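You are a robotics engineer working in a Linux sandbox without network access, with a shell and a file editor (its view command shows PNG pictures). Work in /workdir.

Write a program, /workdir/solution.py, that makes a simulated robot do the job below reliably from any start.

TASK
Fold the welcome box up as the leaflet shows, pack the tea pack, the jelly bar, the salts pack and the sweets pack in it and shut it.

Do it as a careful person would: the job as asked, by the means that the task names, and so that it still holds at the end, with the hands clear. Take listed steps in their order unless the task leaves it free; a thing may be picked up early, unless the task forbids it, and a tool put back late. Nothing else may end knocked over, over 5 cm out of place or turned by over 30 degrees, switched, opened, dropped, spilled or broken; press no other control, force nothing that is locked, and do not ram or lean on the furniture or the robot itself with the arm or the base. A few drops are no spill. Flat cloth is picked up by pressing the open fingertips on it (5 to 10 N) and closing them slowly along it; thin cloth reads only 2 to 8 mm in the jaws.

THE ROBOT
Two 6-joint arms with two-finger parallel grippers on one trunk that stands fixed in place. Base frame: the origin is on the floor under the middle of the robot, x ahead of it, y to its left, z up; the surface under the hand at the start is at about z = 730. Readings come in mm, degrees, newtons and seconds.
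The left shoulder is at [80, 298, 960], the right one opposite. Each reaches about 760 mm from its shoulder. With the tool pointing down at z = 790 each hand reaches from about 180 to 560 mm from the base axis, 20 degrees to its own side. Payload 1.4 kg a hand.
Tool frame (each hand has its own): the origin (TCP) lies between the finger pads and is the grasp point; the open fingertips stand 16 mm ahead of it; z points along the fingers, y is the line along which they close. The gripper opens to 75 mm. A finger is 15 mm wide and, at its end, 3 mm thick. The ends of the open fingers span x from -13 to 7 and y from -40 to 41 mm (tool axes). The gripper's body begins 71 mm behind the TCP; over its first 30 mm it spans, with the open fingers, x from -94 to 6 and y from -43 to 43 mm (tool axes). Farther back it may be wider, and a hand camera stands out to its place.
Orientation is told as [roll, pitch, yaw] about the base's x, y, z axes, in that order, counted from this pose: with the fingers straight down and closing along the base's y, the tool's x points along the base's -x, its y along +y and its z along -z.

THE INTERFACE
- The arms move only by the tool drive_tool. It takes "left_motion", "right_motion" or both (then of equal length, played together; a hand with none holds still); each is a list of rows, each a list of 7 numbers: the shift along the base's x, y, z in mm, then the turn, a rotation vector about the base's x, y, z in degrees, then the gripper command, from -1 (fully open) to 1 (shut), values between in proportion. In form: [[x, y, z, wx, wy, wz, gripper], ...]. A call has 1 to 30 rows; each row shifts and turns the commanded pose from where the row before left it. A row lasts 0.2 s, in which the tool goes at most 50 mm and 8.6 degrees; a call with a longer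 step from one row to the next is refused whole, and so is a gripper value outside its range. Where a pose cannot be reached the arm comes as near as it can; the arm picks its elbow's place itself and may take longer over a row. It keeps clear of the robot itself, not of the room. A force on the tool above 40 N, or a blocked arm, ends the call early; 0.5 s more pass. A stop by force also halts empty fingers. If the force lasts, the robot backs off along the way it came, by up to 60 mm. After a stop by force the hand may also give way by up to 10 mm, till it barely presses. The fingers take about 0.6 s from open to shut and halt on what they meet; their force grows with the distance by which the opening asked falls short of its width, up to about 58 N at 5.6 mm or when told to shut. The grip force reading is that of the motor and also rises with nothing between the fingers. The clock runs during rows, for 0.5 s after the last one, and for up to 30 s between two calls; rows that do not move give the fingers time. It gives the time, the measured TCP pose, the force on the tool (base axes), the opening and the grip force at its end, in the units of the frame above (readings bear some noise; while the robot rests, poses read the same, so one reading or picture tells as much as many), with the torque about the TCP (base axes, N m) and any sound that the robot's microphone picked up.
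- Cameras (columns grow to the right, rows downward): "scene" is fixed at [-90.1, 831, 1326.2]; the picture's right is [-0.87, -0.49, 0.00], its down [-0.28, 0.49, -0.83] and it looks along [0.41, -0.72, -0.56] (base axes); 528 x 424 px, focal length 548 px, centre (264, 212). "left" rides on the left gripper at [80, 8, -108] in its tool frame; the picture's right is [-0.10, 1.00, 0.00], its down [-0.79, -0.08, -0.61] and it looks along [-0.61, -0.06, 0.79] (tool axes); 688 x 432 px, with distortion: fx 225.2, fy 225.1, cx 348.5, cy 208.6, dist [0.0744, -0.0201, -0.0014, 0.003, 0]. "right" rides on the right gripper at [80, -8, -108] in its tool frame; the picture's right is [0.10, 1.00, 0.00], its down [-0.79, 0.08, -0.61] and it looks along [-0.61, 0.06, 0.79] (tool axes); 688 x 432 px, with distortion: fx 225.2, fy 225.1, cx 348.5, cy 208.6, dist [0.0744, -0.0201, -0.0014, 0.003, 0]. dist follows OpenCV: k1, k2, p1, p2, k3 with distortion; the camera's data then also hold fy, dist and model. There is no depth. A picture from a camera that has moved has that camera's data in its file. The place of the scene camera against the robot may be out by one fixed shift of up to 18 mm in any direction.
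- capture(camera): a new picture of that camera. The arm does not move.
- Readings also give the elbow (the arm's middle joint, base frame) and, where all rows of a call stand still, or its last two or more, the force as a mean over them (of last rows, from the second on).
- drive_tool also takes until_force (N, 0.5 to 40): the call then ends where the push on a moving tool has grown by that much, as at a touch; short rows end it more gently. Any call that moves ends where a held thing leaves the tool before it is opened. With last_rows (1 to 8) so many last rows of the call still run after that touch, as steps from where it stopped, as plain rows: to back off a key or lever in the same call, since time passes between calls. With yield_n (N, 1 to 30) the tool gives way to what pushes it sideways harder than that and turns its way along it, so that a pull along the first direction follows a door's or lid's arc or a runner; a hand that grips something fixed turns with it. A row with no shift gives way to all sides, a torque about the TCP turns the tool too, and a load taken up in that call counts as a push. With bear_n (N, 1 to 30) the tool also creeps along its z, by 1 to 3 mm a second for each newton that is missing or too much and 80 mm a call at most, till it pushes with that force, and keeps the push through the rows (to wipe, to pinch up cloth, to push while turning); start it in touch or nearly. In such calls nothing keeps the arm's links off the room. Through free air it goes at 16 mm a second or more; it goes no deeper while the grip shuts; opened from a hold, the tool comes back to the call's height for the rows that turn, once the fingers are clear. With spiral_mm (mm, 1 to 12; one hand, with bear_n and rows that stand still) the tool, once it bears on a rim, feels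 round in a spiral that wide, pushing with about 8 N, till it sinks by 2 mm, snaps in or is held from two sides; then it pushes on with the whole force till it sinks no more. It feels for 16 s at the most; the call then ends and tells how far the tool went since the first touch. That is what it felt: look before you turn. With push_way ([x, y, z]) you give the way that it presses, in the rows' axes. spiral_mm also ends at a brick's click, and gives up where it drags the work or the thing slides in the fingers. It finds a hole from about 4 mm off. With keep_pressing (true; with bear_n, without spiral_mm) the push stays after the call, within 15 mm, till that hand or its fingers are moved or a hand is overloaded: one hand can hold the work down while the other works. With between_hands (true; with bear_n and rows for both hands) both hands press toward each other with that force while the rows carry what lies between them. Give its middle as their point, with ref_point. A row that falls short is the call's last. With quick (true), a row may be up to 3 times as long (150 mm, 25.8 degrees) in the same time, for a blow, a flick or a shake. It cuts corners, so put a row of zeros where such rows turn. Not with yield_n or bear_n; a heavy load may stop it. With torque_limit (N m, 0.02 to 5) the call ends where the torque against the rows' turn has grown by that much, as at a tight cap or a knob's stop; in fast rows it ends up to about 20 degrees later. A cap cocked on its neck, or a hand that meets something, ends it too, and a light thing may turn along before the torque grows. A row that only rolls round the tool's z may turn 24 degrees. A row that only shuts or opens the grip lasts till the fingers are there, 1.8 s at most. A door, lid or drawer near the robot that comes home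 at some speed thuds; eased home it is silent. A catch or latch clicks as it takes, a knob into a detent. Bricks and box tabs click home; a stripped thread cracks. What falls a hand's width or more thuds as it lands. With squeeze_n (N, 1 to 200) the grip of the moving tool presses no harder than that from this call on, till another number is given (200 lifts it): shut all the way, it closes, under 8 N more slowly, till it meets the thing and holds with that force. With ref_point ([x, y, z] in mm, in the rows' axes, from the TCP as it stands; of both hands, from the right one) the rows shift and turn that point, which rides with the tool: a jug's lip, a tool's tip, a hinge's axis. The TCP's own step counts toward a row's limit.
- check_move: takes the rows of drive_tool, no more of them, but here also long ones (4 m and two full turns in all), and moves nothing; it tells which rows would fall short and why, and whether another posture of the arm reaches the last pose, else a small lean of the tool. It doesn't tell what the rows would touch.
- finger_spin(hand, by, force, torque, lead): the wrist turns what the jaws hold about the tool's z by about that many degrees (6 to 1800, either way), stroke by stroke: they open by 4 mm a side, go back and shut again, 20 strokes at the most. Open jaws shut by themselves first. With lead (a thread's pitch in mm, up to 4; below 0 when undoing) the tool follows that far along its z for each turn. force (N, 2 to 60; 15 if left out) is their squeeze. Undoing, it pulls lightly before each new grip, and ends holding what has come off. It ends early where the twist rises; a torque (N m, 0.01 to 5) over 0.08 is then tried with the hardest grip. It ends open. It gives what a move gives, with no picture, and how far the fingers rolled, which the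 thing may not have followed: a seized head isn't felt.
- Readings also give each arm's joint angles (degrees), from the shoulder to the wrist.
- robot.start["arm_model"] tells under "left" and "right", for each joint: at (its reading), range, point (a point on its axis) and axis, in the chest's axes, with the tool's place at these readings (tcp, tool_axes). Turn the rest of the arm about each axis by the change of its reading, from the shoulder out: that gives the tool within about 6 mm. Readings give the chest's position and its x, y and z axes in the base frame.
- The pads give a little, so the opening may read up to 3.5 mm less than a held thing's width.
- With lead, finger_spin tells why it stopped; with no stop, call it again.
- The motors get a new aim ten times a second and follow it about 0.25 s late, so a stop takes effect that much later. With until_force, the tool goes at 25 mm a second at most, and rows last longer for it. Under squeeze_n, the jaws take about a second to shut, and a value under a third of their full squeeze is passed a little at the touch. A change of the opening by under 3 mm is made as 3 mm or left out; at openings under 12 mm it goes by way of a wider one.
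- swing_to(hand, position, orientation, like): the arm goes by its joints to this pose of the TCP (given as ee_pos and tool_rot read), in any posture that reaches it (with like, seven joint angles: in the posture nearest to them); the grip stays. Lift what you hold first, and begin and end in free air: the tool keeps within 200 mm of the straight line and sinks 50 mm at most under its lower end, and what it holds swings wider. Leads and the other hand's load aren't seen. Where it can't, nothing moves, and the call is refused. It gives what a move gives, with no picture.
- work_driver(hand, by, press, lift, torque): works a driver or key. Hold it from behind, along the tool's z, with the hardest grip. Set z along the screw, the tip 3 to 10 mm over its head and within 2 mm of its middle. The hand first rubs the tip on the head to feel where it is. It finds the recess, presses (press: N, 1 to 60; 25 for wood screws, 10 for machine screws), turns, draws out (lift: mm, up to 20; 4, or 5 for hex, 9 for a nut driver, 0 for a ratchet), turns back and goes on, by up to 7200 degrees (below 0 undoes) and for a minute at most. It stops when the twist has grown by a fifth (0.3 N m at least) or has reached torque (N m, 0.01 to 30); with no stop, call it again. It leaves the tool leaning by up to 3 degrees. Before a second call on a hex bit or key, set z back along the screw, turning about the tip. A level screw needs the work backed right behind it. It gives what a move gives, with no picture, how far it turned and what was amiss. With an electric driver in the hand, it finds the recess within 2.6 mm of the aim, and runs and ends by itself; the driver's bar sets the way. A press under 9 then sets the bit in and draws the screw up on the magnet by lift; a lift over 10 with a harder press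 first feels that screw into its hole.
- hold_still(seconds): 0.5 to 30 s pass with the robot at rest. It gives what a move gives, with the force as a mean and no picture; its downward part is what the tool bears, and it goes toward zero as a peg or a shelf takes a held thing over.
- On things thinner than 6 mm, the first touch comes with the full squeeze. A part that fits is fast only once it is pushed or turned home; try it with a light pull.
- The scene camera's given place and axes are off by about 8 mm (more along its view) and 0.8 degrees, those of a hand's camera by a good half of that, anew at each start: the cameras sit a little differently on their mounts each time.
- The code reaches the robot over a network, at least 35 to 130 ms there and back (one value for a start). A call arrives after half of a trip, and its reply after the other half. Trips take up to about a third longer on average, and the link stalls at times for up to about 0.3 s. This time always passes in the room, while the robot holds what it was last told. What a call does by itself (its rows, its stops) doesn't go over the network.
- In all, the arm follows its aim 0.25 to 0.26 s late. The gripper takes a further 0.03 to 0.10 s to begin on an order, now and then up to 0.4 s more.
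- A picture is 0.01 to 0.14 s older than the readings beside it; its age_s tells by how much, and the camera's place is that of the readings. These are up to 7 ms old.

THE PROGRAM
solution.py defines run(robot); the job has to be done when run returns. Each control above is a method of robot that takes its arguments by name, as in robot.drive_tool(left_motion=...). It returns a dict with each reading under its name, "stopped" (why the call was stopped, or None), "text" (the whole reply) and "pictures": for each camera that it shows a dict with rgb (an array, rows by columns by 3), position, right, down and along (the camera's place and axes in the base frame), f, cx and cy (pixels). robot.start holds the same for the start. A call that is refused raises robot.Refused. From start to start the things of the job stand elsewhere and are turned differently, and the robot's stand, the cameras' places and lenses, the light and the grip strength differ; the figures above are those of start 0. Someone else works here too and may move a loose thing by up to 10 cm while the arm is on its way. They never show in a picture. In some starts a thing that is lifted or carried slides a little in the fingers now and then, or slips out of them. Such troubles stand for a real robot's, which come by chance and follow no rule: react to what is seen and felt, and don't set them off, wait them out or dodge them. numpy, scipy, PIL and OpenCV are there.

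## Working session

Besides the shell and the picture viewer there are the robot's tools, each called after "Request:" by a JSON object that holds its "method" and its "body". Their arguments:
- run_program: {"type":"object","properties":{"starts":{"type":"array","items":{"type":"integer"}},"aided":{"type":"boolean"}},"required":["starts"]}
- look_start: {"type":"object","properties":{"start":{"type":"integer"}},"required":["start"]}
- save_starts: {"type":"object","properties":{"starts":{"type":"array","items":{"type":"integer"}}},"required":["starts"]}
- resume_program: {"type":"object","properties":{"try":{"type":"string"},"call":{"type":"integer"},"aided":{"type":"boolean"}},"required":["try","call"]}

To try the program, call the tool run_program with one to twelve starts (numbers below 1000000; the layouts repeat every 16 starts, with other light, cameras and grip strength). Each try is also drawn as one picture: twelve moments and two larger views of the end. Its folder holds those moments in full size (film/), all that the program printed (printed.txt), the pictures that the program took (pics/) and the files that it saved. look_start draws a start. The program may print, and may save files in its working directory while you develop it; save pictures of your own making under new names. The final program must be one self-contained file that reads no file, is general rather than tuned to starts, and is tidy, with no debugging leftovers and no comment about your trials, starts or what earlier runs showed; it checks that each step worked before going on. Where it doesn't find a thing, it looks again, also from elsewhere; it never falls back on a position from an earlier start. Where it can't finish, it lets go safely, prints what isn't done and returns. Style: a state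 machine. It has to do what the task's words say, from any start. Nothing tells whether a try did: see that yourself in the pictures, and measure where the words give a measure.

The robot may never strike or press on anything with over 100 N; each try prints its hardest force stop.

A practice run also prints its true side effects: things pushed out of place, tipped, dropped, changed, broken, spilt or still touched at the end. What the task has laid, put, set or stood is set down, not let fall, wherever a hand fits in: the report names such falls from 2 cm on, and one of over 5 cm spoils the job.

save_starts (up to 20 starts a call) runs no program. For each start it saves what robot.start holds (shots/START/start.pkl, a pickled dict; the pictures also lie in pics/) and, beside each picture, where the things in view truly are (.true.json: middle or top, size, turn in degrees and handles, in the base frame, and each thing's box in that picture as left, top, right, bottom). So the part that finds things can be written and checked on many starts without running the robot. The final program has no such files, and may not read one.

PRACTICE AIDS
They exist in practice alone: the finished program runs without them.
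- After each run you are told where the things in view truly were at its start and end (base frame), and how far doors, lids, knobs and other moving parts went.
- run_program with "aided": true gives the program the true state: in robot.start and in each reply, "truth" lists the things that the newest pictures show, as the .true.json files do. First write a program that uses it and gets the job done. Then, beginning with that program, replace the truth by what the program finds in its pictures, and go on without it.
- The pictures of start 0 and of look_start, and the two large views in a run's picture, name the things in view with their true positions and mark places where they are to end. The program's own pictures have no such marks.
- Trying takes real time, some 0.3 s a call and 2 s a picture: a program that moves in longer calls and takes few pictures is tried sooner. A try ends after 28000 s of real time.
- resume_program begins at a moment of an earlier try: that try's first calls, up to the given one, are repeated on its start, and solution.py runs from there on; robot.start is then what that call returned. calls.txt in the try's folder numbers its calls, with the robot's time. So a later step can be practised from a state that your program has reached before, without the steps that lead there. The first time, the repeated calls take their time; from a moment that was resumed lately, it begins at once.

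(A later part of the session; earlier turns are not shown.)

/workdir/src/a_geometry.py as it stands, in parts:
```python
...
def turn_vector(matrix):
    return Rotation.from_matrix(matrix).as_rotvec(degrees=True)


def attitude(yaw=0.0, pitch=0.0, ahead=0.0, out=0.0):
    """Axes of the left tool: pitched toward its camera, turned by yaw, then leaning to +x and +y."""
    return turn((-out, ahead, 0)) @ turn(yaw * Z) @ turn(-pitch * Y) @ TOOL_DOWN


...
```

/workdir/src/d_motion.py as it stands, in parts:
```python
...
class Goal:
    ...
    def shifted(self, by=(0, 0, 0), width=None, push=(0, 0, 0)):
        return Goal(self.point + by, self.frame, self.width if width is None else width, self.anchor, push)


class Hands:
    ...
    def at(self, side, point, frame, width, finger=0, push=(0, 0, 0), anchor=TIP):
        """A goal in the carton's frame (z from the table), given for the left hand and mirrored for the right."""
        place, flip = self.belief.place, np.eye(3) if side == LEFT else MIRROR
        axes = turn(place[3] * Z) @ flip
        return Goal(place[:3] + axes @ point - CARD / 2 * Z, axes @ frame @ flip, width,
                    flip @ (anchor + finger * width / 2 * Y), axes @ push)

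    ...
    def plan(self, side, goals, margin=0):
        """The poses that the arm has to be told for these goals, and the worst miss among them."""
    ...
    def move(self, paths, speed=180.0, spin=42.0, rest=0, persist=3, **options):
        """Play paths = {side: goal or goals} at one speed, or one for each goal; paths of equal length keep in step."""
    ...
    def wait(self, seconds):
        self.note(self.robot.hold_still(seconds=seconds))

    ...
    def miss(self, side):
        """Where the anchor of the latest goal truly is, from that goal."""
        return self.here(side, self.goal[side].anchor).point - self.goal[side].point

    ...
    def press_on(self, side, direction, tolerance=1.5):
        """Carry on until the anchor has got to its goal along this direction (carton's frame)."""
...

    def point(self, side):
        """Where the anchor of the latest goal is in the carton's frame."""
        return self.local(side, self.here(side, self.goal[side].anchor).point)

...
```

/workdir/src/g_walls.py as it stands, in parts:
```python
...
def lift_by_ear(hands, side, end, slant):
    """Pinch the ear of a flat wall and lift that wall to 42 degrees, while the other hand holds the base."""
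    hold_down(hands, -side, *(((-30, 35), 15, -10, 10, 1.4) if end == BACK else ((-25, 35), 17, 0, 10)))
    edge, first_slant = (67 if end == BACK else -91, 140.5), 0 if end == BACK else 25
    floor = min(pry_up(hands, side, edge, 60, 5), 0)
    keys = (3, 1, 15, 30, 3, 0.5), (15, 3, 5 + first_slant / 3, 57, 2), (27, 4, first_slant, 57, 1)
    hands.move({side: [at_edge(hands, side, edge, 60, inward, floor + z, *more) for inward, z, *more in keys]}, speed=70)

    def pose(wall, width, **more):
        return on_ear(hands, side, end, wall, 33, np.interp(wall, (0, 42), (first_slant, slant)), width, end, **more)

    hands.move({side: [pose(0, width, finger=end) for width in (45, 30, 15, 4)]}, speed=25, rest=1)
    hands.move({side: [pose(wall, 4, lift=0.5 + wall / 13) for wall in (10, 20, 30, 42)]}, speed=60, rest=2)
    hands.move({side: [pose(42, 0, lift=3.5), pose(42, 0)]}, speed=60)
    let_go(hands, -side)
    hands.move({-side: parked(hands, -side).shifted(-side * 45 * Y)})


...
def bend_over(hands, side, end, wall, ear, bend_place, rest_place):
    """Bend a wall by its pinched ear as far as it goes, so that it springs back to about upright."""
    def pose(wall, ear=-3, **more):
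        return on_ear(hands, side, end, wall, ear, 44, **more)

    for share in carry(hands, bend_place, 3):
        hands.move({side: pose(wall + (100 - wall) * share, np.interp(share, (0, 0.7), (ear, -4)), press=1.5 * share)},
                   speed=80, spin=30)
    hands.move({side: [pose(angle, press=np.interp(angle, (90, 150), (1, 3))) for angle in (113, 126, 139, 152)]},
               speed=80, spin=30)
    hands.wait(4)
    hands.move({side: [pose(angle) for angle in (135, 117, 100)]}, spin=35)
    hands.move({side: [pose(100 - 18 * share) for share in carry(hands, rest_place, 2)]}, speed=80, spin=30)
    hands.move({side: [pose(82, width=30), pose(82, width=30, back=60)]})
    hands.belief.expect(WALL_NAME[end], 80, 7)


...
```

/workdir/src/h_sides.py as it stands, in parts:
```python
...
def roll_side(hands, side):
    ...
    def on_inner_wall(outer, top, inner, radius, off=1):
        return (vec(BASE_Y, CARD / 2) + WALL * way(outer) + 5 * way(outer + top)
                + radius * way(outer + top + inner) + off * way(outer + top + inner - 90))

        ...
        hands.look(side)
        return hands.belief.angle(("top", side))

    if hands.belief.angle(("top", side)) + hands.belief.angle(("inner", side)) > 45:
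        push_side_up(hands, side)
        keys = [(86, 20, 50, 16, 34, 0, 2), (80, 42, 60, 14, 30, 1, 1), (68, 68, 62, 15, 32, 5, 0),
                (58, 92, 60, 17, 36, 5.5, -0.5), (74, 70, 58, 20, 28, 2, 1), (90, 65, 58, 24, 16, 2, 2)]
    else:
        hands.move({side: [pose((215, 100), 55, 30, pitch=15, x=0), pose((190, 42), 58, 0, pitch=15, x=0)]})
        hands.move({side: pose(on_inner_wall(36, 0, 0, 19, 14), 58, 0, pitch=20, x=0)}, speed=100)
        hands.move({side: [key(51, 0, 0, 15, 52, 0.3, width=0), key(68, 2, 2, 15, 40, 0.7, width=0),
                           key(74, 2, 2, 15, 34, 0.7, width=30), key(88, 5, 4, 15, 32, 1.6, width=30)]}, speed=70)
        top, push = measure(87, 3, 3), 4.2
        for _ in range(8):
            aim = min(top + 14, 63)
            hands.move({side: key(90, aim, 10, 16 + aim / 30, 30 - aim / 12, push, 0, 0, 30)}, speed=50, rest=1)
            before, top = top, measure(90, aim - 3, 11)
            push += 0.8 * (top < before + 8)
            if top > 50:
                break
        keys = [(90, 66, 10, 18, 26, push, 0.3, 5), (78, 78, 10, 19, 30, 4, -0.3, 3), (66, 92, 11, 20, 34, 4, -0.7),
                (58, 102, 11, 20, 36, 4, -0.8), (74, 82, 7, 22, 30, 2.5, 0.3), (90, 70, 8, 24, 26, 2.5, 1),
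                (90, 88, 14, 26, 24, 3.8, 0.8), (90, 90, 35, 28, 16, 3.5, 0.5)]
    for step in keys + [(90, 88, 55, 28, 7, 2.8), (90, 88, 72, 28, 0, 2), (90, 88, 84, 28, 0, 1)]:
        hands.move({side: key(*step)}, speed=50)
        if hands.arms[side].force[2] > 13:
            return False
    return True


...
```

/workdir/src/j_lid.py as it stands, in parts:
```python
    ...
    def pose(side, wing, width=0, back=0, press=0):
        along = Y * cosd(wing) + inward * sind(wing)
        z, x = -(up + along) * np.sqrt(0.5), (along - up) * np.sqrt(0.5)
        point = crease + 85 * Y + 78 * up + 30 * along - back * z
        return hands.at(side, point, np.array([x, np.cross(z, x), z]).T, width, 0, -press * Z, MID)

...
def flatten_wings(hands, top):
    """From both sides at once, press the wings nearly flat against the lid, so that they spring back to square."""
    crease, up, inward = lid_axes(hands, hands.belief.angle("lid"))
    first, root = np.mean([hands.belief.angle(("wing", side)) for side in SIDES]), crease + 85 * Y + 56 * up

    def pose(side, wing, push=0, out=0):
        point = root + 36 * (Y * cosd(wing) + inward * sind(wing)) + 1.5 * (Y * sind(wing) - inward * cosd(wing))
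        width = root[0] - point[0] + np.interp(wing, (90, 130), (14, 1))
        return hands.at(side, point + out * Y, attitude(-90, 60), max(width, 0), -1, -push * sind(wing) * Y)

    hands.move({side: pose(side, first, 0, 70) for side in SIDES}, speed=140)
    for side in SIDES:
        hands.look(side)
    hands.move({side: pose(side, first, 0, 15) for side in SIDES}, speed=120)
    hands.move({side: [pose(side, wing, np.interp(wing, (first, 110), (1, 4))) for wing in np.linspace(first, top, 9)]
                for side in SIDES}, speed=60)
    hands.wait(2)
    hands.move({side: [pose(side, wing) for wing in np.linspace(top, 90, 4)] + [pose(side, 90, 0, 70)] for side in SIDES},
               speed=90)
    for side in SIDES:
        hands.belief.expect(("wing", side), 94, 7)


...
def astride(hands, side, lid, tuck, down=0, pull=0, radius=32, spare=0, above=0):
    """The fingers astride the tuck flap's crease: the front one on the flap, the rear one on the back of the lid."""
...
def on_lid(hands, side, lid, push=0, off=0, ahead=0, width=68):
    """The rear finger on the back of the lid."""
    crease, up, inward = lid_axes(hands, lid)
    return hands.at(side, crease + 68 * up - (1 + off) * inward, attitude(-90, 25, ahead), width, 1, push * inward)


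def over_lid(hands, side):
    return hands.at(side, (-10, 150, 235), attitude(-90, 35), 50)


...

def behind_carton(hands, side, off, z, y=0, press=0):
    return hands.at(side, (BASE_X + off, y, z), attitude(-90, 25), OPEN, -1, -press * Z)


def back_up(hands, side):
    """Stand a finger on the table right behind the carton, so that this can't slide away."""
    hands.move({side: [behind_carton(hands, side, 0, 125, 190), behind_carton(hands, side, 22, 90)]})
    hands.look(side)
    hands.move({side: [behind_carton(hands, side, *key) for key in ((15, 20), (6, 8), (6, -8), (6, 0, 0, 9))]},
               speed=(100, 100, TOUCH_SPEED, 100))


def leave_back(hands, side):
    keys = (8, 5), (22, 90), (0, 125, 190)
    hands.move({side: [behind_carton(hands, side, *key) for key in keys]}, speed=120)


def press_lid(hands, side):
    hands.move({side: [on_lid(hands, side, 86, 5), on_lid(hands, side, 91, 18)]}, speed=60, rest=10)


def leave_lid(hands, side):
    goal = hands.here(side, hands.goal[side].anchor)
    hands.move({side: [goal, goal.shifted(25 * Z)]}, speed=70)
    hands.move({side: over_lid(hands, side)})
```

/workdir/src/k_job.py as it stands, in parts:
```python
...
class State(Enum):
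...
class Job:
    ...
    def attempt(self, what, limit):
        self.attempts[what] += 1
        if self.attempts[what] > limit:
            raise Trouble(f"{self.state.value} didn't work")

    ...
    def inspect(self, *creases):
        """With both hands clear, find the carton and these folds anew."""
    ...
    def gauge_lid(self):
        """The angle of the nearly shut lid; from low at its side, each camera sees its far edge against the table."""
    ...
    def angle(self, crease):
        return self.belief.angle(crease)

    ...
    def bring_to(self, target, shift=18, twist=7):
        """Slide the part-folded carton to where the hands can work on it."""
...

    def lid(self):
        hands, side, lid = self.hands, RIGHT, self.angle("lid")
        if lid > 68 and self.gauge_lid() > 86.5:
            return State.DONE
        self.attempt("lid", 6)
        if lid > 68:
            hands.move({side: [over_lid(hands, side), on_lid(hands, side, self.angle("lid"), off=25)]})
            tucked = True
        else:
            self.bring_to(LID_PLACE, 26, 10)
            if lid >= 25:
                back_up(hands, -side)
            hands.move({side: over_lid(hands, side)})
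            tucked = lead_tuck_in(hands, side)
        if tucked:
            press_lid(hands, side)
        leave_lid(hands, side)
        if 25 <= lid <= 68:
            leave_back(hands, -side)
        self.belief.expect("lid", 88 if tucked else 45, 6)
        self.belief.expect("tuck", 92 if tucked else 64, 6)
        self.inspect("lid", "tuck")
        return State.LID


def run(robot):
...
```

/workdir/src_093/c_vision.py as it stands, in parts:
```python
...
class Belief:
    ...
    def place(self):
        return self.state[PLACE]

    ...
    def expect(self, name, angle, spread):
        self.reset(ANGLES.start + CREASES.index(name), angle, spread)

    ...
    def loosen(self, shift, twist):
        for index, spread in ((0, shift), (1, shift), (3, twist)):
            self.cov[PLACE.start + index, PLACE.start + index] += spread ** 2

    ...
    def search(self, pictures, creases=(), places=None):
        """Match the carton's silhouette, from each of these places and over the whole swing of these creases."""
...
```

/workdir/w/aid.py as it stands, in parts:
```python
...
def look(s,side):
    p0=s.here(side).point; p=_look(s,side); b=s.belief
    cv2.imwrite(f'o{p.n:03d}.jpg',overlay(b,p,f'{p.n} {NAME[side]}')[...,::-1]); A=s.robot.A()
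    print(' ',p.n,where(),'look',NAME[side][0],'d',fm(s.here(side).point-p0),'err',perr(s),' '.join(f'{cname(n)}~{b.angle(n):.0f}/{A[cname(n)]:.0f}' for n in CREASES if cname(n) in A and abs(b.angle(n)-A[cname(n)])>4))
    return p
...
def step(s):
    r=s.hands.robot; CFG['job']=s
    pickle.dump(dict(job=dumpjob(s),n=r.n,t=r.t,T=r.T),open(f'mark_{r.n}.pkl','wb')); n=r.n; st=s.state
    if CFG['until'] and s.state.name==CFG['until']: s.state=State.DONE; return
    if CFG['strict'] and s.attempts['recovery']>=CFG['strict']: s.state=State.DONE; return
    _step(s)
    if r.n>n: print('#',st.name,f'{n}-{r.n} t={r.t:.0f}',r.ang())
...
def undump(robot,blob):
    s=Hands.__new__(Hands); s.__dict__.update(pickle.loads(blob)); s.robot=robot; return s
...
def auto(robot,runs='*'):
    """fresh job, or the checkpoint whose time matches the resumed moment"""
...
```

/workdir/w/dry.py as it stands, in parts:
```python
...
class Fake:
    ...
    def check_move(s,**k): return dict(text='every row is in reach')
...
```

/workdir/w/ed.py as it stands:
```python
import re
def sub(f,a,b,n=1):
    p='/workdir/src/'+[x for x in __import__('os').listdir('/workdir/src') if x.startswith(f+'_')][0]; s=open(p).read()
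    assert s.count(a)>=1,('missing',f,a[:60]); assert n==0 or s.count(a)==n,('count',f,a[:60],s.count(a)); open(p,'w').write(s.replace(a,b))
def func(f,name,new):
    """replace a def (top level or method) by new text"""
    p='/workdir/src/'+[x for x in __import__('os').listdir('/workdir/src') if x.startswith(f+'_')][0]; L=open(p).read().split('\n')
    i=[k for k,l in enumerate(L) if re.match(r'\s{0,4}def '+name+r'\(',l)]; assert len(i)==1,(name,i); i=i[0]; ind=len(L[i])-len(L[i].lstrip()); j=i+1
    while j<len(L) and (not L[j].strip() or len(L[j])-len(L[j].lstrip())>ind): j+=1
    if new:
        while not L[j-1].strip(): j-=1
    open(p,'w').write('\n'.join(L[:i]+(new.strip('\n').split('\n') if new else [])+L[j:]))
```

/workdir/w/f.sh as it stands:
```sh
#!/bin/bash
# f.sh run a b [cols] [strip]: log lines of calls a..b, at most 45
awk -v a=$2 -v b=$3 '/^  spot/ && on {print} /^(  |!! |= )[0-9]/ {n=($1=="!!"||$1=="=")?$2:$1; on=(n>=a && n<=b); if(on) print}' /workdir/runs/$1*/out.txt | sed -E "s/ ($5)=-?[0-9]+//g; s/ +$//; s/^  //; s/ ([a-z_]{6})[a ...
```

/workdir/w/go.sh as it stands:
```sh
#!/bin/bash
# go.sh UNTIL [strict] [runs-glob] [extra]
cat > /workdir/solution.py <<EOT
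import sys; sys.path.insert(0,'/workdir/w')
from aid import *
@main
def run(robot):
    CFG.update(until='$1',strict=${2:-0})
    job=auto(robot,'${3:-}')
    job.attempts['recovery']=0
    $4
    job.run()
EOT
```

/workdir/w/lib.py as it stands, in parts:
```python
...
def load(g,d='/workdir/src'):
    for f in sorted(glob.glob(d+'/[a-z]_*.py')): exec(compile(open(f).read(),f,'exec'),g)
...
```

```bash
cd /workdir && for a in "34 534 552" "46 537 556" "39 542 560" "43 502 520"; do set -- $a; E=1 N=22 bash w/f.sh 095_start$1 $2 $3 125 'LLW|RLW|[LR][FB]E|[LR]OW|[LR]WT|[LR]IW|FW|BW' | grep -E 'lead|press'; echo; done
```

```text
536 lead_t:120 r(19 0 227) e(-4 0 4) F(-2 -2 -1) w49.9 B(379 7 0)-1 TF=60
537 lead_t:121 look r d (3 -2 1) err (1 -4 -1) TF~77/60
538 lead_t:123 r(19 1 193) e(-3 -1 1) F(1 0 0) w47.1 B(379 7 0)-1 TF=60
539 lead_t:124 r(20 2 156) e(-5 -1 2) F(1 2 2) w32.2 B(379 7 0)-1 LID=3 TF=110
540 lead_t:130 r(-2 1 147) e(2 -1 7) F(1 0 2) w32.2 B(379 7 0)-1 LID=13 TF=112
541 lead_t:130 r(-26 0 126) e(1 0 9) F(-1 0 3) w35.6 B(379 7 0)-1 LID=29 TF=114
542 lead_t:130 r(-45 1 94) e(-4 -1 6) F(-1 0 3) w35.6 B(379 7 0)-1 LID=51 TF=114
543 lead_t:130 r(-48 0 63) e(-2 0 7) F(-1 0 1) w48.7 B(396 8 0)1 LID=71 TF=88
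544 lead_t:131 r(-49 0 57) e(-1 0 7) F(-1 1 1) w48.7 B(396 8 0)1 LID=76 TF=84
545 lead_t:132 r(-15 5 70) e(-5 -5 1) F(-1 0 2) w67.6 B(389 7 0)2 LID=81 TF=65
546 press_:154 r(-22 9 58) e(-10 -8 0) F(0 0 16) w67.6 B(389 6 0)2 LID=88 TF=44

539 lead_t:120 r(23 0 222) e(2 0 -1) F(-2 -2 -1) w50.0 B(381 4 0)0 TF=62
540 lead_t:121 look r d (2 -2 2) err (1 -5 -1)
541 lead_t:123 r(26 1 188) e(4 -1 -4) F(0 1 -1) w47.0 B(381 4 0)0 TF=62
542 lead_t:124 r(24 1 153) e(0 -1 -2) F(1 1 4) w32.2 B(381 4 0)0 LID=3 TF=118
543 lead_t:130 r(3 1 141) e(8 -1 2) F(2 1 2) w32.2 B(381 4 0)0 LID=10 TF=122
544 lead_t:130 r(-18 0 121) e(10 0 5) F(0 1 2) w35.4 B(381 4 0)0 LID=25 TF=127
545 lead_t:130 r(-35 0 90) e(8 0 3) F(0 0 2) w35.4 B(381 4 0)0 LID=47 TF=131
546 lead_t:130 r(-33 -3 65) e(14 3 11) F(0 0 1) w49.2 B(382 5 0)0 LID=53 TF=131
547 lead_t:131 r(-30 -6 57) e(20 5 16) F(0 -1 3) w49.2 B(382 5 0)0 LID=58 TF=136
548 lead_t:131 r(-31 -6 50) e(21 6 16) F(-1 -1 3) w49.3 B(382 5 0)0 LID=65 TF=139
549 lead_t:132 r(-1 -2 75) e(11 2 6) F(0 0 3) w67.8 B(360 3 0)1 LID=58 TF=118
550 press_:154 r(-1 1 66) e(12 -1 9) F(-2 -1 18) w68.8 B(361 3 2)1/2 LID=72 TF=118

544 lead_t:120 r(21 -1 223) e(1 1 1) F(-2 -2 -2) w50.6 B(369 -2 0)-9 TF=61
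545 lead_t:121 look r d (1 -1 2) err (5 7 2)
546 lead_t:123 r(22 -1 190) e(2 1 -2) F(0 1 1) w46.4 B(369 -2 0)-9 TF=61
547 lead_t:124 r(22 0 149) e(-1 0 -5) F(-1 0 1) w32.0 B(369 -2 0)-9 TF=122
548 lead_t:130 r(0 -1 139) e(7 0 -1) F(1 0 3) w32.0 B(369 -2 0)-9 LID=13 TF=125
549 lead_t:130 r(-21 -2 116) e(8 1 1) F(1 0 2) w35.2 B(369 -2 0)-9 LID=30 TF=127
550 lead_t:130 r(-40 -2 86) e(3 1 0) F(0 1 3) w35.2 B(369 -2 0)-9 LID=54 TF=125
551 lead_t:130 r(-44 -4 56) e(4 4 2) F(-1 2 1) w49.0 B(377 -1 0)-10 LID=73 TF=110
552 lead_t:131 r(-44 -5 54) e(4 4 3) F(-1 0 3) w49.0 B(377 -2 0)-10 LID=76 TF=109
553 lead_t:132 r(-14 1 63) e(-2 -1 -5) F(-1 -1 2) w68.2 B(368 -3 0)-14 LID=85 TF=95
554 press_:154 r(-15 5 55) e(-3 -5 -1) F(-2 -3 20) w67.8 B(368 -3 0)-14 LID=91 TF=89

504 lead_t:120 r(23 5 224) e(0 -5 1) F(3 0 1) w52.5 B(382 -4 0)-6 TF=62
505 lead_t:121 look r d (2 1 2) err (3 5 1)
506 lead_t:123 r(25 5 190) e(2 -5 -2) F(1 1 0) w46.5 B(382 -4 0)-6 TF=62
507 lead_t:124 r(24 5 153) e(-2 -5 -2) F(2 1 2) w31.7 B(382 -4 0)-6 TF=118
508 lead_t:130 r(1 5 140) e(4 -6 0) F(1 0 2) w32.0 B(382 -4 0)-6 LID=11 TF=123
509 lead_t:130 r(-20 4 120) e(6 -5 3) F(1 0 3) w35.3 B(382 -4 0)-6 LID=27 TF=126
510 lead_t:130 r(-37 5 91) e(4 -5 4) F(0 0 2) w35.3 B(382 -4 0)-6 LID=49 TF=128
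511 lead_t:130 r(-40 1 62) e(6 -1 6) F(0 1 2) w49.2 B(394 -2 0)-8 LID=68 TF=112
512 lead_t:131 r(-41 1 55) e(7 -2 7) F(-1 -1 3) w49.2 B(395 -2 0)-8 LID=74 TF=109
513 lead_t:132 r(-14 7 65) e(-3 -6 -4) F(0 0 0) w68.3 B(378 -5 0)-8 LID=83 TF=96
514 press_:154 r(-16 11 54) e(-4 -11 -3) F(0 0 19) w68.0 B(378 -5 0)-8 LID=91 TF=89
```

```bash
cd /workdir && for a in "41 542 566" "46 556 580"; do set -- $a; E=1 N=26 bash w/f.sh 095_start$1 $2 $3 135 'LLW|RLW|[LR][FB]E|[LR]OW|[LR]WT|[LR]IW|FW' | grep -E 'lead|press|back_|^!!|lid:'; echo; done; grep -h "meet the other" runs/095_start4[16]/out.txt | head -3 | cut -c1-260
```

```text
553 back_u:142 l(78 1 92) e(0 1 2) F(2 -2 0) w73.9 B(359 11 0)0 BW=91 LID=54
554 back_u:143 look l d (-1 0 -2) err (6 -12 -2)
555 back_u:144 l(69 0 -2) e(7 0 -2) F(0 0 8) w73.9 B(351 10 0)3 BW=91 LID=53
556 lid:399 r(-11 150 235) e(-1 0 0) F(-1 -1 0) w51.2 B(351 10 0)3 BW=91 LID=53
559 lead_t:120 r(-56 5 157) e(-3 -4 6) F(-1 -1 1) w58.2 B(351 10 0)3 BW=91 LID=53 TF=53
!! 559 lead_t:120  (0 0 8) (-1 -1 1) row 5 (row 5: the arm would meet the other arm; short by 7.0 mm and 1.0 degrees)

567 back_u:142 l(78 -3 89) e(0 -3 -1) F(-2 1 0) B(365 5 0)2 BW=90 LID=42 TF=79
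568 back_u:143 look l d (3 2 4) err (0 -6 -1)
569 back_u:144 l(67 -3 -2) e(5 -3 -2) F(1 0 8) B(356 3 0)5 BW=91 LID=40
570 lid:399 r(-6 149 235) e(4 1 0) F(-2 0 0) w50.5 B(356 3 0)5 BW=91 LID=40
573 lead_t:120 r(-38 19 181) e(3 -19 5) F(-2 -4 2) w56.4 B(356 3 0)5 BW=91 LID=40 TF=79
!! 573 lead_t:120  (0 -2 8) (-2 -4 2) row 5 (row 5: the arm would meet the other arm; short by 15.0 mm and 1.0 degrees)

!! 559 lead_tuck_in:120  (0 0 8) (-1 -1 1) row 5 (row 5: the arm would meet the other arm; short by 7.0 mm and 1.0 degrees)
!! 573 lead_tuck_in:120  (0 -2 8) (-2 -4 2) row 5 (row 5: the arm would meet the other arm; short by 15.0 mm and 1.0 degrees)
!! 588 lead_tuck_in:120  (0 -1 7) (-1 -3 0) row 5 (row 5: the arm would meet the other arm; short by 9.0 mm and 1.0 degrees)
```

```bash
cd /workdir && python3 - <<'E'
import sys; sys.path.insert(0,'w')
from ed import *
# creep: longer waits
sub('g','    hands.wait(4)\n','    hands.wait(4 if end == BACK else 20)\n')
sub('g','    hands.wait(2)\n    away = pose(66','    hands.wait(6)\n    away = pose(66')
sub('g','(-30, 35), 15, -10, 10, 1.4','(-30, 35), 15, -4, 10, 1.4')
sub('h','''        hands.move({side: [pose((215, 100), 55, 30, pitch=15, x=0), pose((190, 42), 58, 0, pitch=15, x=0)]})
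        hands.move({side: pose(on_inner_wall(36, 0, 0, 19, 14), 58, 0, pitch=20, x=0)}, speed=100)
''','''        hands.move({side: [pose((228, 100), 46, 30, pitch=15, x=0), pose((220, 22), 46, 0, pitch=15, x=0)]})
        hands.move({side: [pose((195, 21), 48, 0, pitch=15, x=0), pose(on_inner_wall(36, 0, 0, 19, 14), 58, 0, pitch=20, x=0)]},
                   speed=100)
''')
sub('h','''        hands.move({side: key(*step)}, speed=50)
        if hands.arms''','''        hands.move({side: key(*step)}, speed=50)
        if step[0] < 60:
            hands.press_on(side, Y)
            hands.wait(4)
        if hands.arms''')
E
cat > solution.py <<'EOT'
import sys; sys.path.insert(0,'/workdir/w')
from aid import *
@main
def run(robot):
    job=auto(robot,'095_start34'); hands=job.hands
    def row(side,goal):
        p=hands.plan(side,[goal])[0][0]; t=hands.arms[side].told
        return [*(p[0]-t[0]),*turn_vector(p[1]@t[1].T),-1]
    def ok(l,r):
        a,b=np.array(row(LEFT,l)),np.array(row(RIGHT,r)); z=[0]*6+[-1]
        t=robot.check_move(left_motion=[a.tolist(),z],right_motion=[z,b.tolist()])['text']
        if 'every row is in reach' in t: return '.'
        m=re.search(r'short by ([\d.]+)',t)
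        return ('A' if 'other arm' in t else 'J')+(str(round(float(m[1]))) if m else '')
    R=[astride(hands,RIGHT,l,90,spare=18,above=55) for l in (0,30,55)]+[astride(hands,RIGHT,l,108,2,1) for l in (0,20,40,55,74)]+[on_lid(hands,RIGHT,81,3),on_lid(hands,RIGHT,91,18)]
    for yaw,pitch,ahead,y in ((-90,25,0,0),(-90,35,12,12),(-90,42,12,20),(-90,35,22,12),(-75,35,12,20),(-105,35,12,12),(-90,25,15,25),(-90,45,0,12)):
        l=hands.at(LEFT,(BASE_X+4,y,0),attitude(yaw,pitch,ahead),OPEN,-1,-9*Z)
        print(yaw,pitch,ahead,y,' '.join(ok(l,r) for r in R))
    def bc(off,z,y=12,press=0): return hands.at(LEFT,(BASE_X+off,y,z),attitude(-90,35,12),OPEN,-1,-press*Z)
    hands.move({LEFT:[bc(15,125,190),bc(24,90)]}); hands.look(LEFT)
    for k,sp in (((18,20),100),((12,6),60),((8,4),40),((4,4),40),((1,4),40),((1,-8),40),((1,0,12,9),100)):
        hands.move({LEFT:bc(*k)},speed=sp)
    hands.look(LEFT)
EOT
```

```text
(no output)
```

Request:
{"method": "resume_program", "body": {"try": "095_start34", "call": 534, "aided": true}}

```text
start 34: the program ran to its end; ended at 791 s after 90 calls; force stops 0; side effects: none; picture: runs/097_start34/film.png
truly, at the start (base frame, mm): welcome box middle [398.0, 131.0, 731.0], turned -99.0 degrees; tea pack middle [239.0, 445.0, 738.0], turned 133.0 degrees; welcome box inside top [402.0, 131.0, 732.0], turned -99.0 degrees; jelly bar middle [400.0, 489.0, 738.0], turned 78.0 degrees; salts pack middle [558.0, -172.0, 738.0], turned 18.0 degrees; sweets pack middle [467.0, -122.0, 738.0], turned -171.0 degrees; welcome box right front ear middle [299.0, 30.0, 731.0], turned to -0.0 degrees (shut 90.0, open 0.0); welcome box right inner wall middle [370.0, -50.0, 731.0], turned to 0.0 degrees (shut 90.0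, open 0.0); welcome box right wall top middle [375.0, -20.0, 731.0], turned to 0.0 degrees (shut 90.0, open 0.0); welcome box right outer wall middle [380.0, 11.0, 731.0], turned to -0.0 degrees (shut 90.0, open 0.0); welcome box left front ear middle [334.0, 258.0, 731.0], turned to -0.0 degrees (shut 90.0, open 0.0); welcome box front wall middle [315.0, 144.0, 731.0], turned to 0.0 degrees (shut 90.0, open 0.0); welcome box left outer wall middle [417.0, 252.0, 731.0], turned to -0.0 degrees (shut 90.0, open 0.0); welcome box left wall top middle [421.0, 282.0, 731.0], turned to 0.0 degrees (shut 90.0, open 0.0); welcome box left inner wall middle [426.0, 312.0, 731.0], turned to 0.0 degrees (shut 90.0, open 0.0); welcome box right back ear middle [462.0, 5.0, 731.0], turned to 0.0 degrees (shut 90.0, open 0.0)
truly, at the end (base frame, mm): welcome box middle [378.0, 7.0, 731.0], turned -91.0 degrees; tea pack middle [383.0, 48.0, 740.0], turned 179.0 degrees; welcome box inside top [382.0, 7.0, 732.0], turned -91.0 degrees; jelly bar middle [377.0, 47.0, 757.0], turned -1.0 degrees; salts pack middle [382.0, -33.0, 740.0], turned 0.0 degrees; sweets pack middle [383.0, -31.0, 757.0], turned 179.0 degrees; welcome box back wall middle [434.0, 6.0, 760.0], turned to 90.3 degrees (shut 90.0, open 0.0); welcome box left back ear middle [411.0, 98.0, 758.0], turned to 89.5 degrees (shut 90.0, open 0.0); welcome box lid middle [432.0, 6.0, 843.0], turned to 1.6 degrees (shut 90.0, open 0.0); welcome box left inner wall middle [379.0, 96.0, 760.0], turned to 92.3 degrees (shut 90.0, open 0.0); welcome box left outer wall middle [380.0, 101.0, 760.0], turned to 89.6 degrees (shut 90.0, open 0.0); welcome box left lid wing middle [412.0, 90.0, 844.0], turned to 94.0 degrees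 (shut 90.0, open 0.0); welcome box left wall top middle [380.0, 98.0, 788.0], turned to 87.7 degrees (shut 90.0, open 0.0); welcome box right lid wing middle [409.0, -77.0, 844.0], turned to 94.4 degrees (shut 90.0, open 0.0); welcome box right outer wall middle [376.0, -86.0, 760.0], turned to 89.5 degrees (shut 90.0, open 0.0); welcome box right wall top middle [376.0, -84.0, 788.0], turned to 89.3 degrees (shut 90.0, open 0.0)
truly, parts that move: welcome box right front ear turns from 90 (shut) to 0 (open) degrees: -0 at the start, -4.3 to 143.1 on the way, 89.5 at the end; welcome box right inner wall turns from 90 (shut) to 0 (open) degrees: 0 at the start, -0.6 to 107.3 on the way, 90.6 at the end; welcome box right wall top turns from 90 (shut) to 0 (open) degrees: 0 at the start, -0.8 to 101.2 on the way, 89.3 at the end; welcome box right outer wall turns from 90 (shut) to 0 (open) degrees: -0 at the start, -3 to 90.5 on the way, 89.5 at the end; welcome box left front ear turns from 90 (shut) to 0 (open) degrees: -0 at the start, -1.4 to 147.4 on the way, 89.5 at the end; welcome box front wall turns from 90 (shut) to 0 (open) degrees: 0 at the start, 0 to 141.2 on the way, 89.4 at the end; welcome box left outer wall turns from 90 (shut) to 0 (open) degrees: -0 at the start, -0 to 90.5 on the way, 89.6 at the end; welcome box left wall top turns from 90 (shut) to 0 (open) degrees: 0 at the start, -0.3 to 101.6 on the way, 87.7 at the end
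```

```bash
cd /workdir && sed -E 's/ (LLW|RLW|[LR][FB]E|[LR]OW|[LR]WT|[LR]IW|FW)=-?[0-9]+//g' runs/097*/out.txt | cut -c1-130 | tail -32
```

```text
resume (np.float64(0.0), '/workdir/runs/095_start34/mark_534.pkl')
-90 25 0 0 A24 A28 A3 A56 A52 A16 . . . .
-90 35 12 12 . . . A8 . . . . . .
-90 42 12 20 . . . . . . . . . .
-90 35 22 12 . . . . . . . . . .
-75 35 12 20 . . . . . . . . . .
-105 35 12 12 . . . . . . . . . .
-90 25 15 25 . A8 . A11 . . . . . .
-90 45 0 12 . . . . . . . . . .
  615 run:20 l(59 22 77) e(-20 11 -13) F(-2 0 1) B(379 7 0)-1 BW=90 TF=60 
  616 run:20 look l d (3 0 4) err (-2 -3 -1) TF~77/60
  617 run:22 l(74 15 22) e(0 3 2) F(2 0 -1) B(379 7 0)-1 BW=90 
  618 run:22 l(71 14 13) e(3 2 7) F(3 1 2) w73.8 B(379 7 0)-1 BW=90 
  619 run:22 l(70 14 11) e(6 2 7) F(2 2 2) B(379 7 0)-1 BW=90 
  620 run:22 l(69 14 11) e(9 2 7) F(2 1 1) B(378 7 0)-1 BW=90 
  621 run:22 l(69 14 10) e(12 2 6) F(2 0 2) B(378 7 0)-1 BW=90 
  622 run:22 l(68 14 8) e(11 1 16) F(0 2 5) w73.8 B(378 7 0)-1 BW=90 
  623 run:22 l(69 16 6) e(12 4 6) F(-2 2 14) w73.5 B(378 7 0)-1 BW=90 
  624 run:23 look l d (2 0 4) err (-2 -3 0) 
```

```bash
cd /workdir/w && cat rp.py | head -20; cat > /tmp/q.py <<'E'
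import sys; sys.path.insert(0,'/workdir/w')
from aid import *
m=pickle.load(open('/workdir/runs/095_start34/mark_534.pkl','rb'))
h=undump(None,m['job'][0])
for att in ((-90,42,5),(-90,45,0),(-75,42,5),(-105,42,5),(-80,42,0)):
  print(att)
  for bx,yaw in ((345,0),(364,0),(380,0),(390,0),(380,-10),(380,10),(350,-10),(350,10)):
    h.belief.place[[0,1,3]]=bx,0,yaw
    out=[]
    for off,z,y in ((22,110,170),(24,70,18),(24,50,18),(18,20,18),(10,0,18)):
        g=h.at(LEFT,(BASE_X+OPEN+off,y,z),attitude(*att),OPEN,1)
        out.append(round(h.plan(LEFT,[g],3)[1]))
    print('  ',bx,yaw,out,end='')
  print()
E
python3 /tmp/q.py
```

```text
from aid import *
import aid
def loadp(run,n):
    m=pickle.load(open(f'/workdir/runs/{run}/p{n:03d}.pkl','rb')); h=undump(None,m['state']); p=Picture(m['data'],m['side'],h.balance.get(m['side'])); h.belief.aim(p); return h,p,m
(-90, 42, 5)
   345 0 [0, 0, 0, 0, 0]   364 0 [0, 0, 0, 0, 0]   380 0 [0, 0, 0, 0, 0]   390 0 [0, 0, 0, 0, 0]   380 -10 [0, 0, 0, 0, 0]   380 10 [0, 0, 0, 0, 0]   350 -10 [0, 0, 0, 0, 0]   350 10 [0, 0, 0, 0, 0]
(-90, 45, 0)
   345 0 [0, 0, 0, 0, 0]   364 0 [0, 0, 0, 0, 0]   380 0 [0, 0, 0, 0, 0]   390 0 [0, 0, 0, 0, 0]   380 -10 [0, 0, 0, 0, 0]   380 10 [0, 0, 0, 0, 0]   350 -10 [0, 0, 0, 0, 0]   350 10 [0, 0, 0, 0, 0]
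(-75, 42, 5)
   345 0 [0, 0, 0, 0, 0]   364 0 [0, 0, 0, 0, 0]   380 0 [0, 0, 0, 0, 0]   390 0 [0, 0, 0, 0, 0]   380 -10 [0, 0, 0, 0, 0]   380 10 [0, 0, 0, 0, 0]   350 -10 [0, 0, 0, 0, 0]   350 10 [0, 0, 0, 0, 0]
(-105, 42, 5)
   345 0 [0, 0, 0, 0, 0]   364 0 [0, 0, 0, 0, 0]   380 0 [2, 0, 0, 0, 0]   390 0 [14, 8, 0, 0, 0]   380 -10 [105, 129, 131, 87, 40]   380 10 [0, 0, 0, 0, 0]   350 -10 [56, 0, 0, 0, 0]   350 10 [0, 0, 0, 0, 0]
(-80, 42, 0)
   345 0 [0, 0, 0, 0, 0]   364 0 [0, 0, 0, 0, 0]   380 0 [0, 0, 0, 0, 0]   390 0 [0, 0, 0, 0, 0]   380 -10 [0, 0, 0, 0, 0]   380 10 [0, 0, 0, 0, 0]   350 -10 [0, 0, 0, 0, 0]   350 10 [0, 0, 0, 0, 0]
```

```bash
cd /workdir && python3 - <<'E'
import sys; sys.path.insert(0,'w')
from ed import *
sub('d','''    def point(self, side):''','''    def track(self, side, goals, speed=60, limit=14):
        """Go through goals one by one, making up at each for what the one before was missed by."""
        extra = np.zeros(3)
        for goal in goals:
            self.move({side: goal.shifted(extra, push=goal.push)}, speed=speed)
            self.goal[side] = goal
            extra = np.clip(extra - 0.7 * self.miss(side), -limit, limit)

    def point(self, side):''')
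func('j','lead_tuck_in','''
def lead_tuck_in(hands, side, bent=109, low=74):
    """Hold the tuck flap and the lid as one and lead the flap in behind the front wall; False if it doesn't go in."""
    def pose(lid, tuck, *forces, **more):
        return astride(hands, side, lid, tuck, *forces, **more)

    first = max(hands.belief.angle("lid"), 0)
    hands.move({side: pose(first, 90, spare=18, above=55)})
    hands.look(side)
    if first < 25:
        hands.move({side: pose(first, 90, spare=13, above=24)}, speed=100)
        wedge = [pose(first, 100, 1.4, spare=9), pose(first, bent, 2.5, spare=1)]
    else:
        hands.move({side: pose(first, 70, spare=16, above=20)}, speed=100)
        wedge = [pose(first - tuck / 15, tuck, (tuck - 70) / 16, spare=(bent + 2 - tuck) / 3)
                 for tuck in np.linspace(75, bent, 4)]
    hands.move({side: wedge}, speed=50, rest=1)
    lids = [*np.linspace(first, low, 9)[1:], low]
    hands.track(side, [pose(lid, bent, np.interp(lid, (10, 45), (2.3, 1.2)), 0.3 + lid / 80) for lid in lids])
    hands.move({side: [on_lid(hands, side, low, 2.4, 0, -8, 50), on_lid(hands, side, 81, 3)]}, speed=50)
    return hands.miss(side)[2] < 8
''')
func('j','behind_carton','''
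def behind_carton(hands, side, off, z, y=18, press=0):
    return hands.at(side, (BASE_X + off + OPEN, y, z), attitude(-90, 42, 5), OPEN, 1, (-0.2 * press, 0, -press))
''')
func('j','back_up','''
def back_up(hands, side):
    """Stand the open fingers on the table right behind the carton, so that this can't slide away."""
    hands.move({side: [behind_carton(hands, side, 22, 110, 170), behind_carton(hands, side, 26, 60)]})
    hands.look(side)
    hands.move({side: [behind_carton(hands, side, *key) for key in ((20, 20), (10, 5), (10, -8), (10, 0, 18, 8))]},
               speed=(100, 60, TOUCH_SPEED, 100))
    hands.belief.loosen(4, 2)
''')
func('j','leave_back','''
def leave_back(hands, side):
    hands.move({side: [behind_carton(hands, side, *key) for key in ((14, 3), (26, 60), (22, 110, 170))]}, speed=120)
''')
func('k','lid','''
    def lid(self):
        hands, side = self.hands, RIGHT
        if self.angle("lid") > 68 and self.gauge_lid() > 86.5:
            return State.DONE
        self.attempt("lid", 6)
        if self.angle("lid") > 68:
            hands.move({side: [over_lid(hands, side), on_lid(hands, side, self.angle("lid"), off=25)]})
            tucked = True
            press_lid(hands, side)
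            leave_lid(hands, side)
        else:
            self.bring_to(LID_PLACE, 26, 10)
            back_up(hands, -side)
            hands.move({side: over_lid(hands, side)})
            tucked = lead_tuck_in(hands, side)
            if tucked:
                press_lid(hands, side)
            leave_lid(hands, side)
            leave_back(hands, -side)
        self.belief.expect("lid", 88 if tucked else 45, 6)
        self.belief.expect("tuck", 92 if tucked else 64, 6)
        self.inspect("lid", "tuck")
        return State.LID
''')
E
bash w/go.sh DONE 3 095_start34
```

```text
(no output)
```

Request:
{"method": "resume_program", "body": {"try": "095_start34", "call": 534, "aided": true}}

```text
start 34: the program ran to its end; ended at 823 s after 29 calls; force stops 0; side effects: none; picture: runs/098_start34/film.png
truly, at the start (base frame, mm): welcome box middle [398.0, 131.0, 731.0], turned -99.0 degrees; tea pack middle [239.0, 445.0, 738.0], turned 133.0 degrees; welcome box inside top [402.0, 131.0, 732.0], turned -99.0 degrees; jelly bar middle [400.0, 489.0, 738.0], turned 78.0 degrees; salts pack middle [558.0, -172.0, 738.0], turned 18.0 degrees; sweets pack middle [467.0, -122.0, 738.0], turned -171.0 degrees; welcome box right front ear middle [299.0, 30.0, 731.0], turned to -0.0 degrees (shut 90.0, open 0.0); welcome box right inner wall middle [370.0, -50.0, 731.0], turned to 0.0 degrees (shut 90.0, open 0.0); welcome box right wall top middle [375.0, -20.0, 731.0], turned to 0.0 degrees (shut 90.0, open 0.0); welcome box right outer wall middle [380.0, 11.0, 731.0], turned to -0.0 degrees (shut 90.0, open 0.0); welcome box left front ear middle [334.0, 258.0, 731.0], turned to -0.0 degrees (shut 90.0, open 0.0); welcome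 box front wall middle [315.0, 144.0, 731.0], turned to 0.0 degrees (shut 90.0, open 0.0); welcome box left outer wall middle [417.0, 252.0, 731.0], turned to -0.0 degrees (shut 90.0, open 0.0); welcome box left wall top middle [421.0, 282.0, 731.0], turned to 0.0 degrees (shut 90.0, open 0.0); welcome box left inner wall middle [426.0, 312.0, 731.0], turned to 0.0 degrees (shut 90.0, open 0.0); welcome box right back ear middle [462.0, 5.0, 731.0], turned to 0.0 degrees (shut 90.0, open 0.0)
truly, at the end (base frame, mm): welcome box right wall top middle [357.0, -92.0, 788.0], turned to 89.2 degrees (shut 90.0, open 0.0); welcome box right outer wall middle [357.0, -94.0, 760.0], turned to 89.5 degrees (shut 90.0, open 0.0); welcome box left wall top middle [356.0, 90.0, 788.0], turned to 87.6 degrees (shut 90.0, open 0.0); welcome box left outer wall middle [356.0, 93.0, 760.0], turned to 89.5 degrees (shut 90.0, open 0.0); welcome box right inner wall middle [357.0, -89.0, 760.0], turned to 90.5 degrees (shut 90.0, open 0.0); welcome box left inner wall middle [356.0, 88.0, 760.0], turned to 92.2 degrees (shut 90.0, open 0.0); welcome box left lid wing middle [355.0, 83.0, 765.0], turned to 93.9 degrees (shut 90.0, open 0.0); welcome box tuck flap middle [302.0, -1.0, 758.0], turned to 88.7 degrees (shut 90.0, open 0.0); welcome box front wall middle [300.0, -1.0, 759.0], turned to 89.1 degrees (shut 90.0, open 0.0); welcome box lid middle [357.0, -1.0, 786.0], turned to 90.9 degrees (shut 90.0, open 0.0)
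truly, parts that move: welcome box right front ear turns from 90 (shut) to 0 (open) degrees: -0 at the start, -0 to -0 on the way, -0 at the end; welcome box right inner wall turns from 90 (shut) to 0 (open) degrees: 0 at the start, 0 to 90.6 on the way, 90.5 at the end; welcome box right wall top turns from 90 (shut) to 0 (open) degrees: 0 at the start, 0 to 89.3 on the way, 89.2 at the end; welcome box right outer wall turns from 90 (shut) to 0 (open) degrees: -0 at the start, -0 to 89.6 on the way, 89.5 at the end; welcome box left front ear turns from 90 (shut) to 0 (open) degrees: -0 at the start, -0 to -0 on the way, -0 at the end; welcome box front wall turns from 90 (shut) to 0 (open) degrees: 0 at the start, 0 to 89.5 on the way, 89.1 at the end; welcome box left outer wall turns from 90 (shut) to 0 (open) degrees: -0 at the start, -0 to 89.6 on the way, 89.5 at the end; welcome box left wall top turns from 90 (shut) to 0 (open) degrees: 0 at the start, 0 to 87.7 on the way, 87.6 at the end
```

```bash
cd /workdir && E=1 N=40 bash w/f.sh 098 534 600 125 'LLW|RLW|[LR][FB]E|[LR]OW|[LR]WT|[LR]IW|FW'
```

```text
535 back_u:142 l(157 18 63) e(0 0 3) F(-1 0 1) w72.5 B(379 7 0)-1 BW=89 TF=60
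536 back_u:143 look l d (2 -1 5) err (0 -4 -1) TF~76/60
537 back_u:144 l(138 22 -4) e(-3 4 -4) F(3 0 5) w72.8 B(374 7 0)1 BW=91
538 lid:400 r(-13 151 239) e(-3 -1 4) F(1 1 1) w49.9 B(374 7 0)1 BW=91
539 lead_t:120 r(20 2 229) e(-2 -2 7) F(-2 -2 -1) w49.9 B(374 7 0)1 BW=91 TF=60
540 lead_t:121 look r d (4 -3 -3) err (-1 -3 0) TF~76/60
541 lead_t:123 r(20 2 195) e(-2 -2 3) F(1 0 0) w47.1 B(374 7 0)1 BW=91 TF=60
542 lead_t:129 r(20 2 159) e(-3 -2 2) F(0 0 2) w33.2 B(374 7 0)1 BW=90 TF=100
543 lead_t:131 r(6 1 153) e(-2 -1 2) F(3 1 2) w33.2 B(374 7 0)1 BW=91 LID=9 TF=104
544 lead_t:131 r(-6 1 144) e(-1 -2 3) F(1 0 0) w33.8 B(374 7 0)1 BW=91 LID=16 TF=109
545 lead_t:131 r(-16 0 136) e(1 -2 7) F(-1 -2 2) w36.9 B(374 7 0)1 BW=91 LID=22 TF=108
546 lead_t:131 r(-32 -1 121) e(-2 -1 8) F(0 0 3) w36.9 B(374 7 0)1 BW=91 LID=35 TF=109
547 lead_t:131 r(-41 0 102) e(-5 -1 6) F(0 1 2) w36.9 B(374 7 0)1 BW=91 LID=47 TF=110
548 lead_t:131 r(-47 -1 85) e(-7 0 3) F(0 0 1) w36.9 B(376 7 0)1 BW=91 LID=58 TF=109
549 lead_t:131 r(-50 -1 74) e(-8 1 6) F(-1 0 2) w43.1 B(376 7 0)1 BW=91 LID=64 TF=106
550 lead_t:131 r(-49 0 55) e(-8 1 5) F(-2 0 2) w50.8 B(375 7 0)2 BW=91 LID=74 TF=110
551 lead_t:131 r(-49 0 55) e(-8 1 4) F(-3 0 2) w50.8 B(375 7 0)2 BW=91 LID=74 TF=110
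552 lead_t:132 r(-14 0 72) e(-3 0 3) F(1 0 1) w68.5 B(363 5 0)2 BW=91 LID=75 TF=100
553 press_:154 r(-26 9 54) e(-14 -10 -4) F(-1 0 16) w68.5 B(357 -1 0)0 BW=91 LID=91 TF=89
554 leave_:159 r(-30 11 82) e(-3 -2 3) F(0 1 0) w68.5 B(357 -1 0)0 BW=91 LID=91 TF=89
555 leave_:160 r(-13 149 238) e(-3 1 3) F(-1 1 0) w49.6 B(357 -1 0)0 BW=91 LID=91
556 leave_:150 l(150 172 108) e(-3 2 -2) F(0 1 0) B(357 -1 0)0 BW=91 LID=91
557 inspec:61 l(-36 242 133) e(-1 2 3) F(1 0 1) w61.1 | r(-40 238 136) e(-5 2 6) F(1 0 1) w58.6 B(357 -1 0)0 LID=91
= 558 review 1.00  err (0 -4 -1) LID~112/91 TF~92/89
560 park:20 l(-37 242 134) e(-2 2 4) F(1 0 0) w61.1 | r(-42 239 134) e(-7 1 4) F(1 0 -1) w58.6 B(357 -1 0)0 LID=91 TF=89
561 gauge_:74 l(-48 187 36) e(-3 2 4) F(1 -1 0) w61.1 | r(-49 186 37) e(-4 -1 5) F(2 1 -1) w58.6 B(357 -1 0)0 LID=91 TF=89
562 gauge_:78 look l d (1 1 -1) err (-1 -4 0) TF~104/89
563 gauge_:78 look r d (1 -2 0) err (-2 -3 -1) TF~104/89
```

```bash
cd /workdir && python3 - <<'E'
import sys; sys.path.insert(0,'w')
from ed import *
sub('j','bent=109','bent=114')
sub('j','pose(first, bent, 2.5, spare=1)','pose(first, bent, 2.7, spare=1)')
sub('d','limit=14','limit=20')
E
rm -rf src_099; cp -r src src_099; bash w/go.sh DONE 8
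```

```text
(no output)
```

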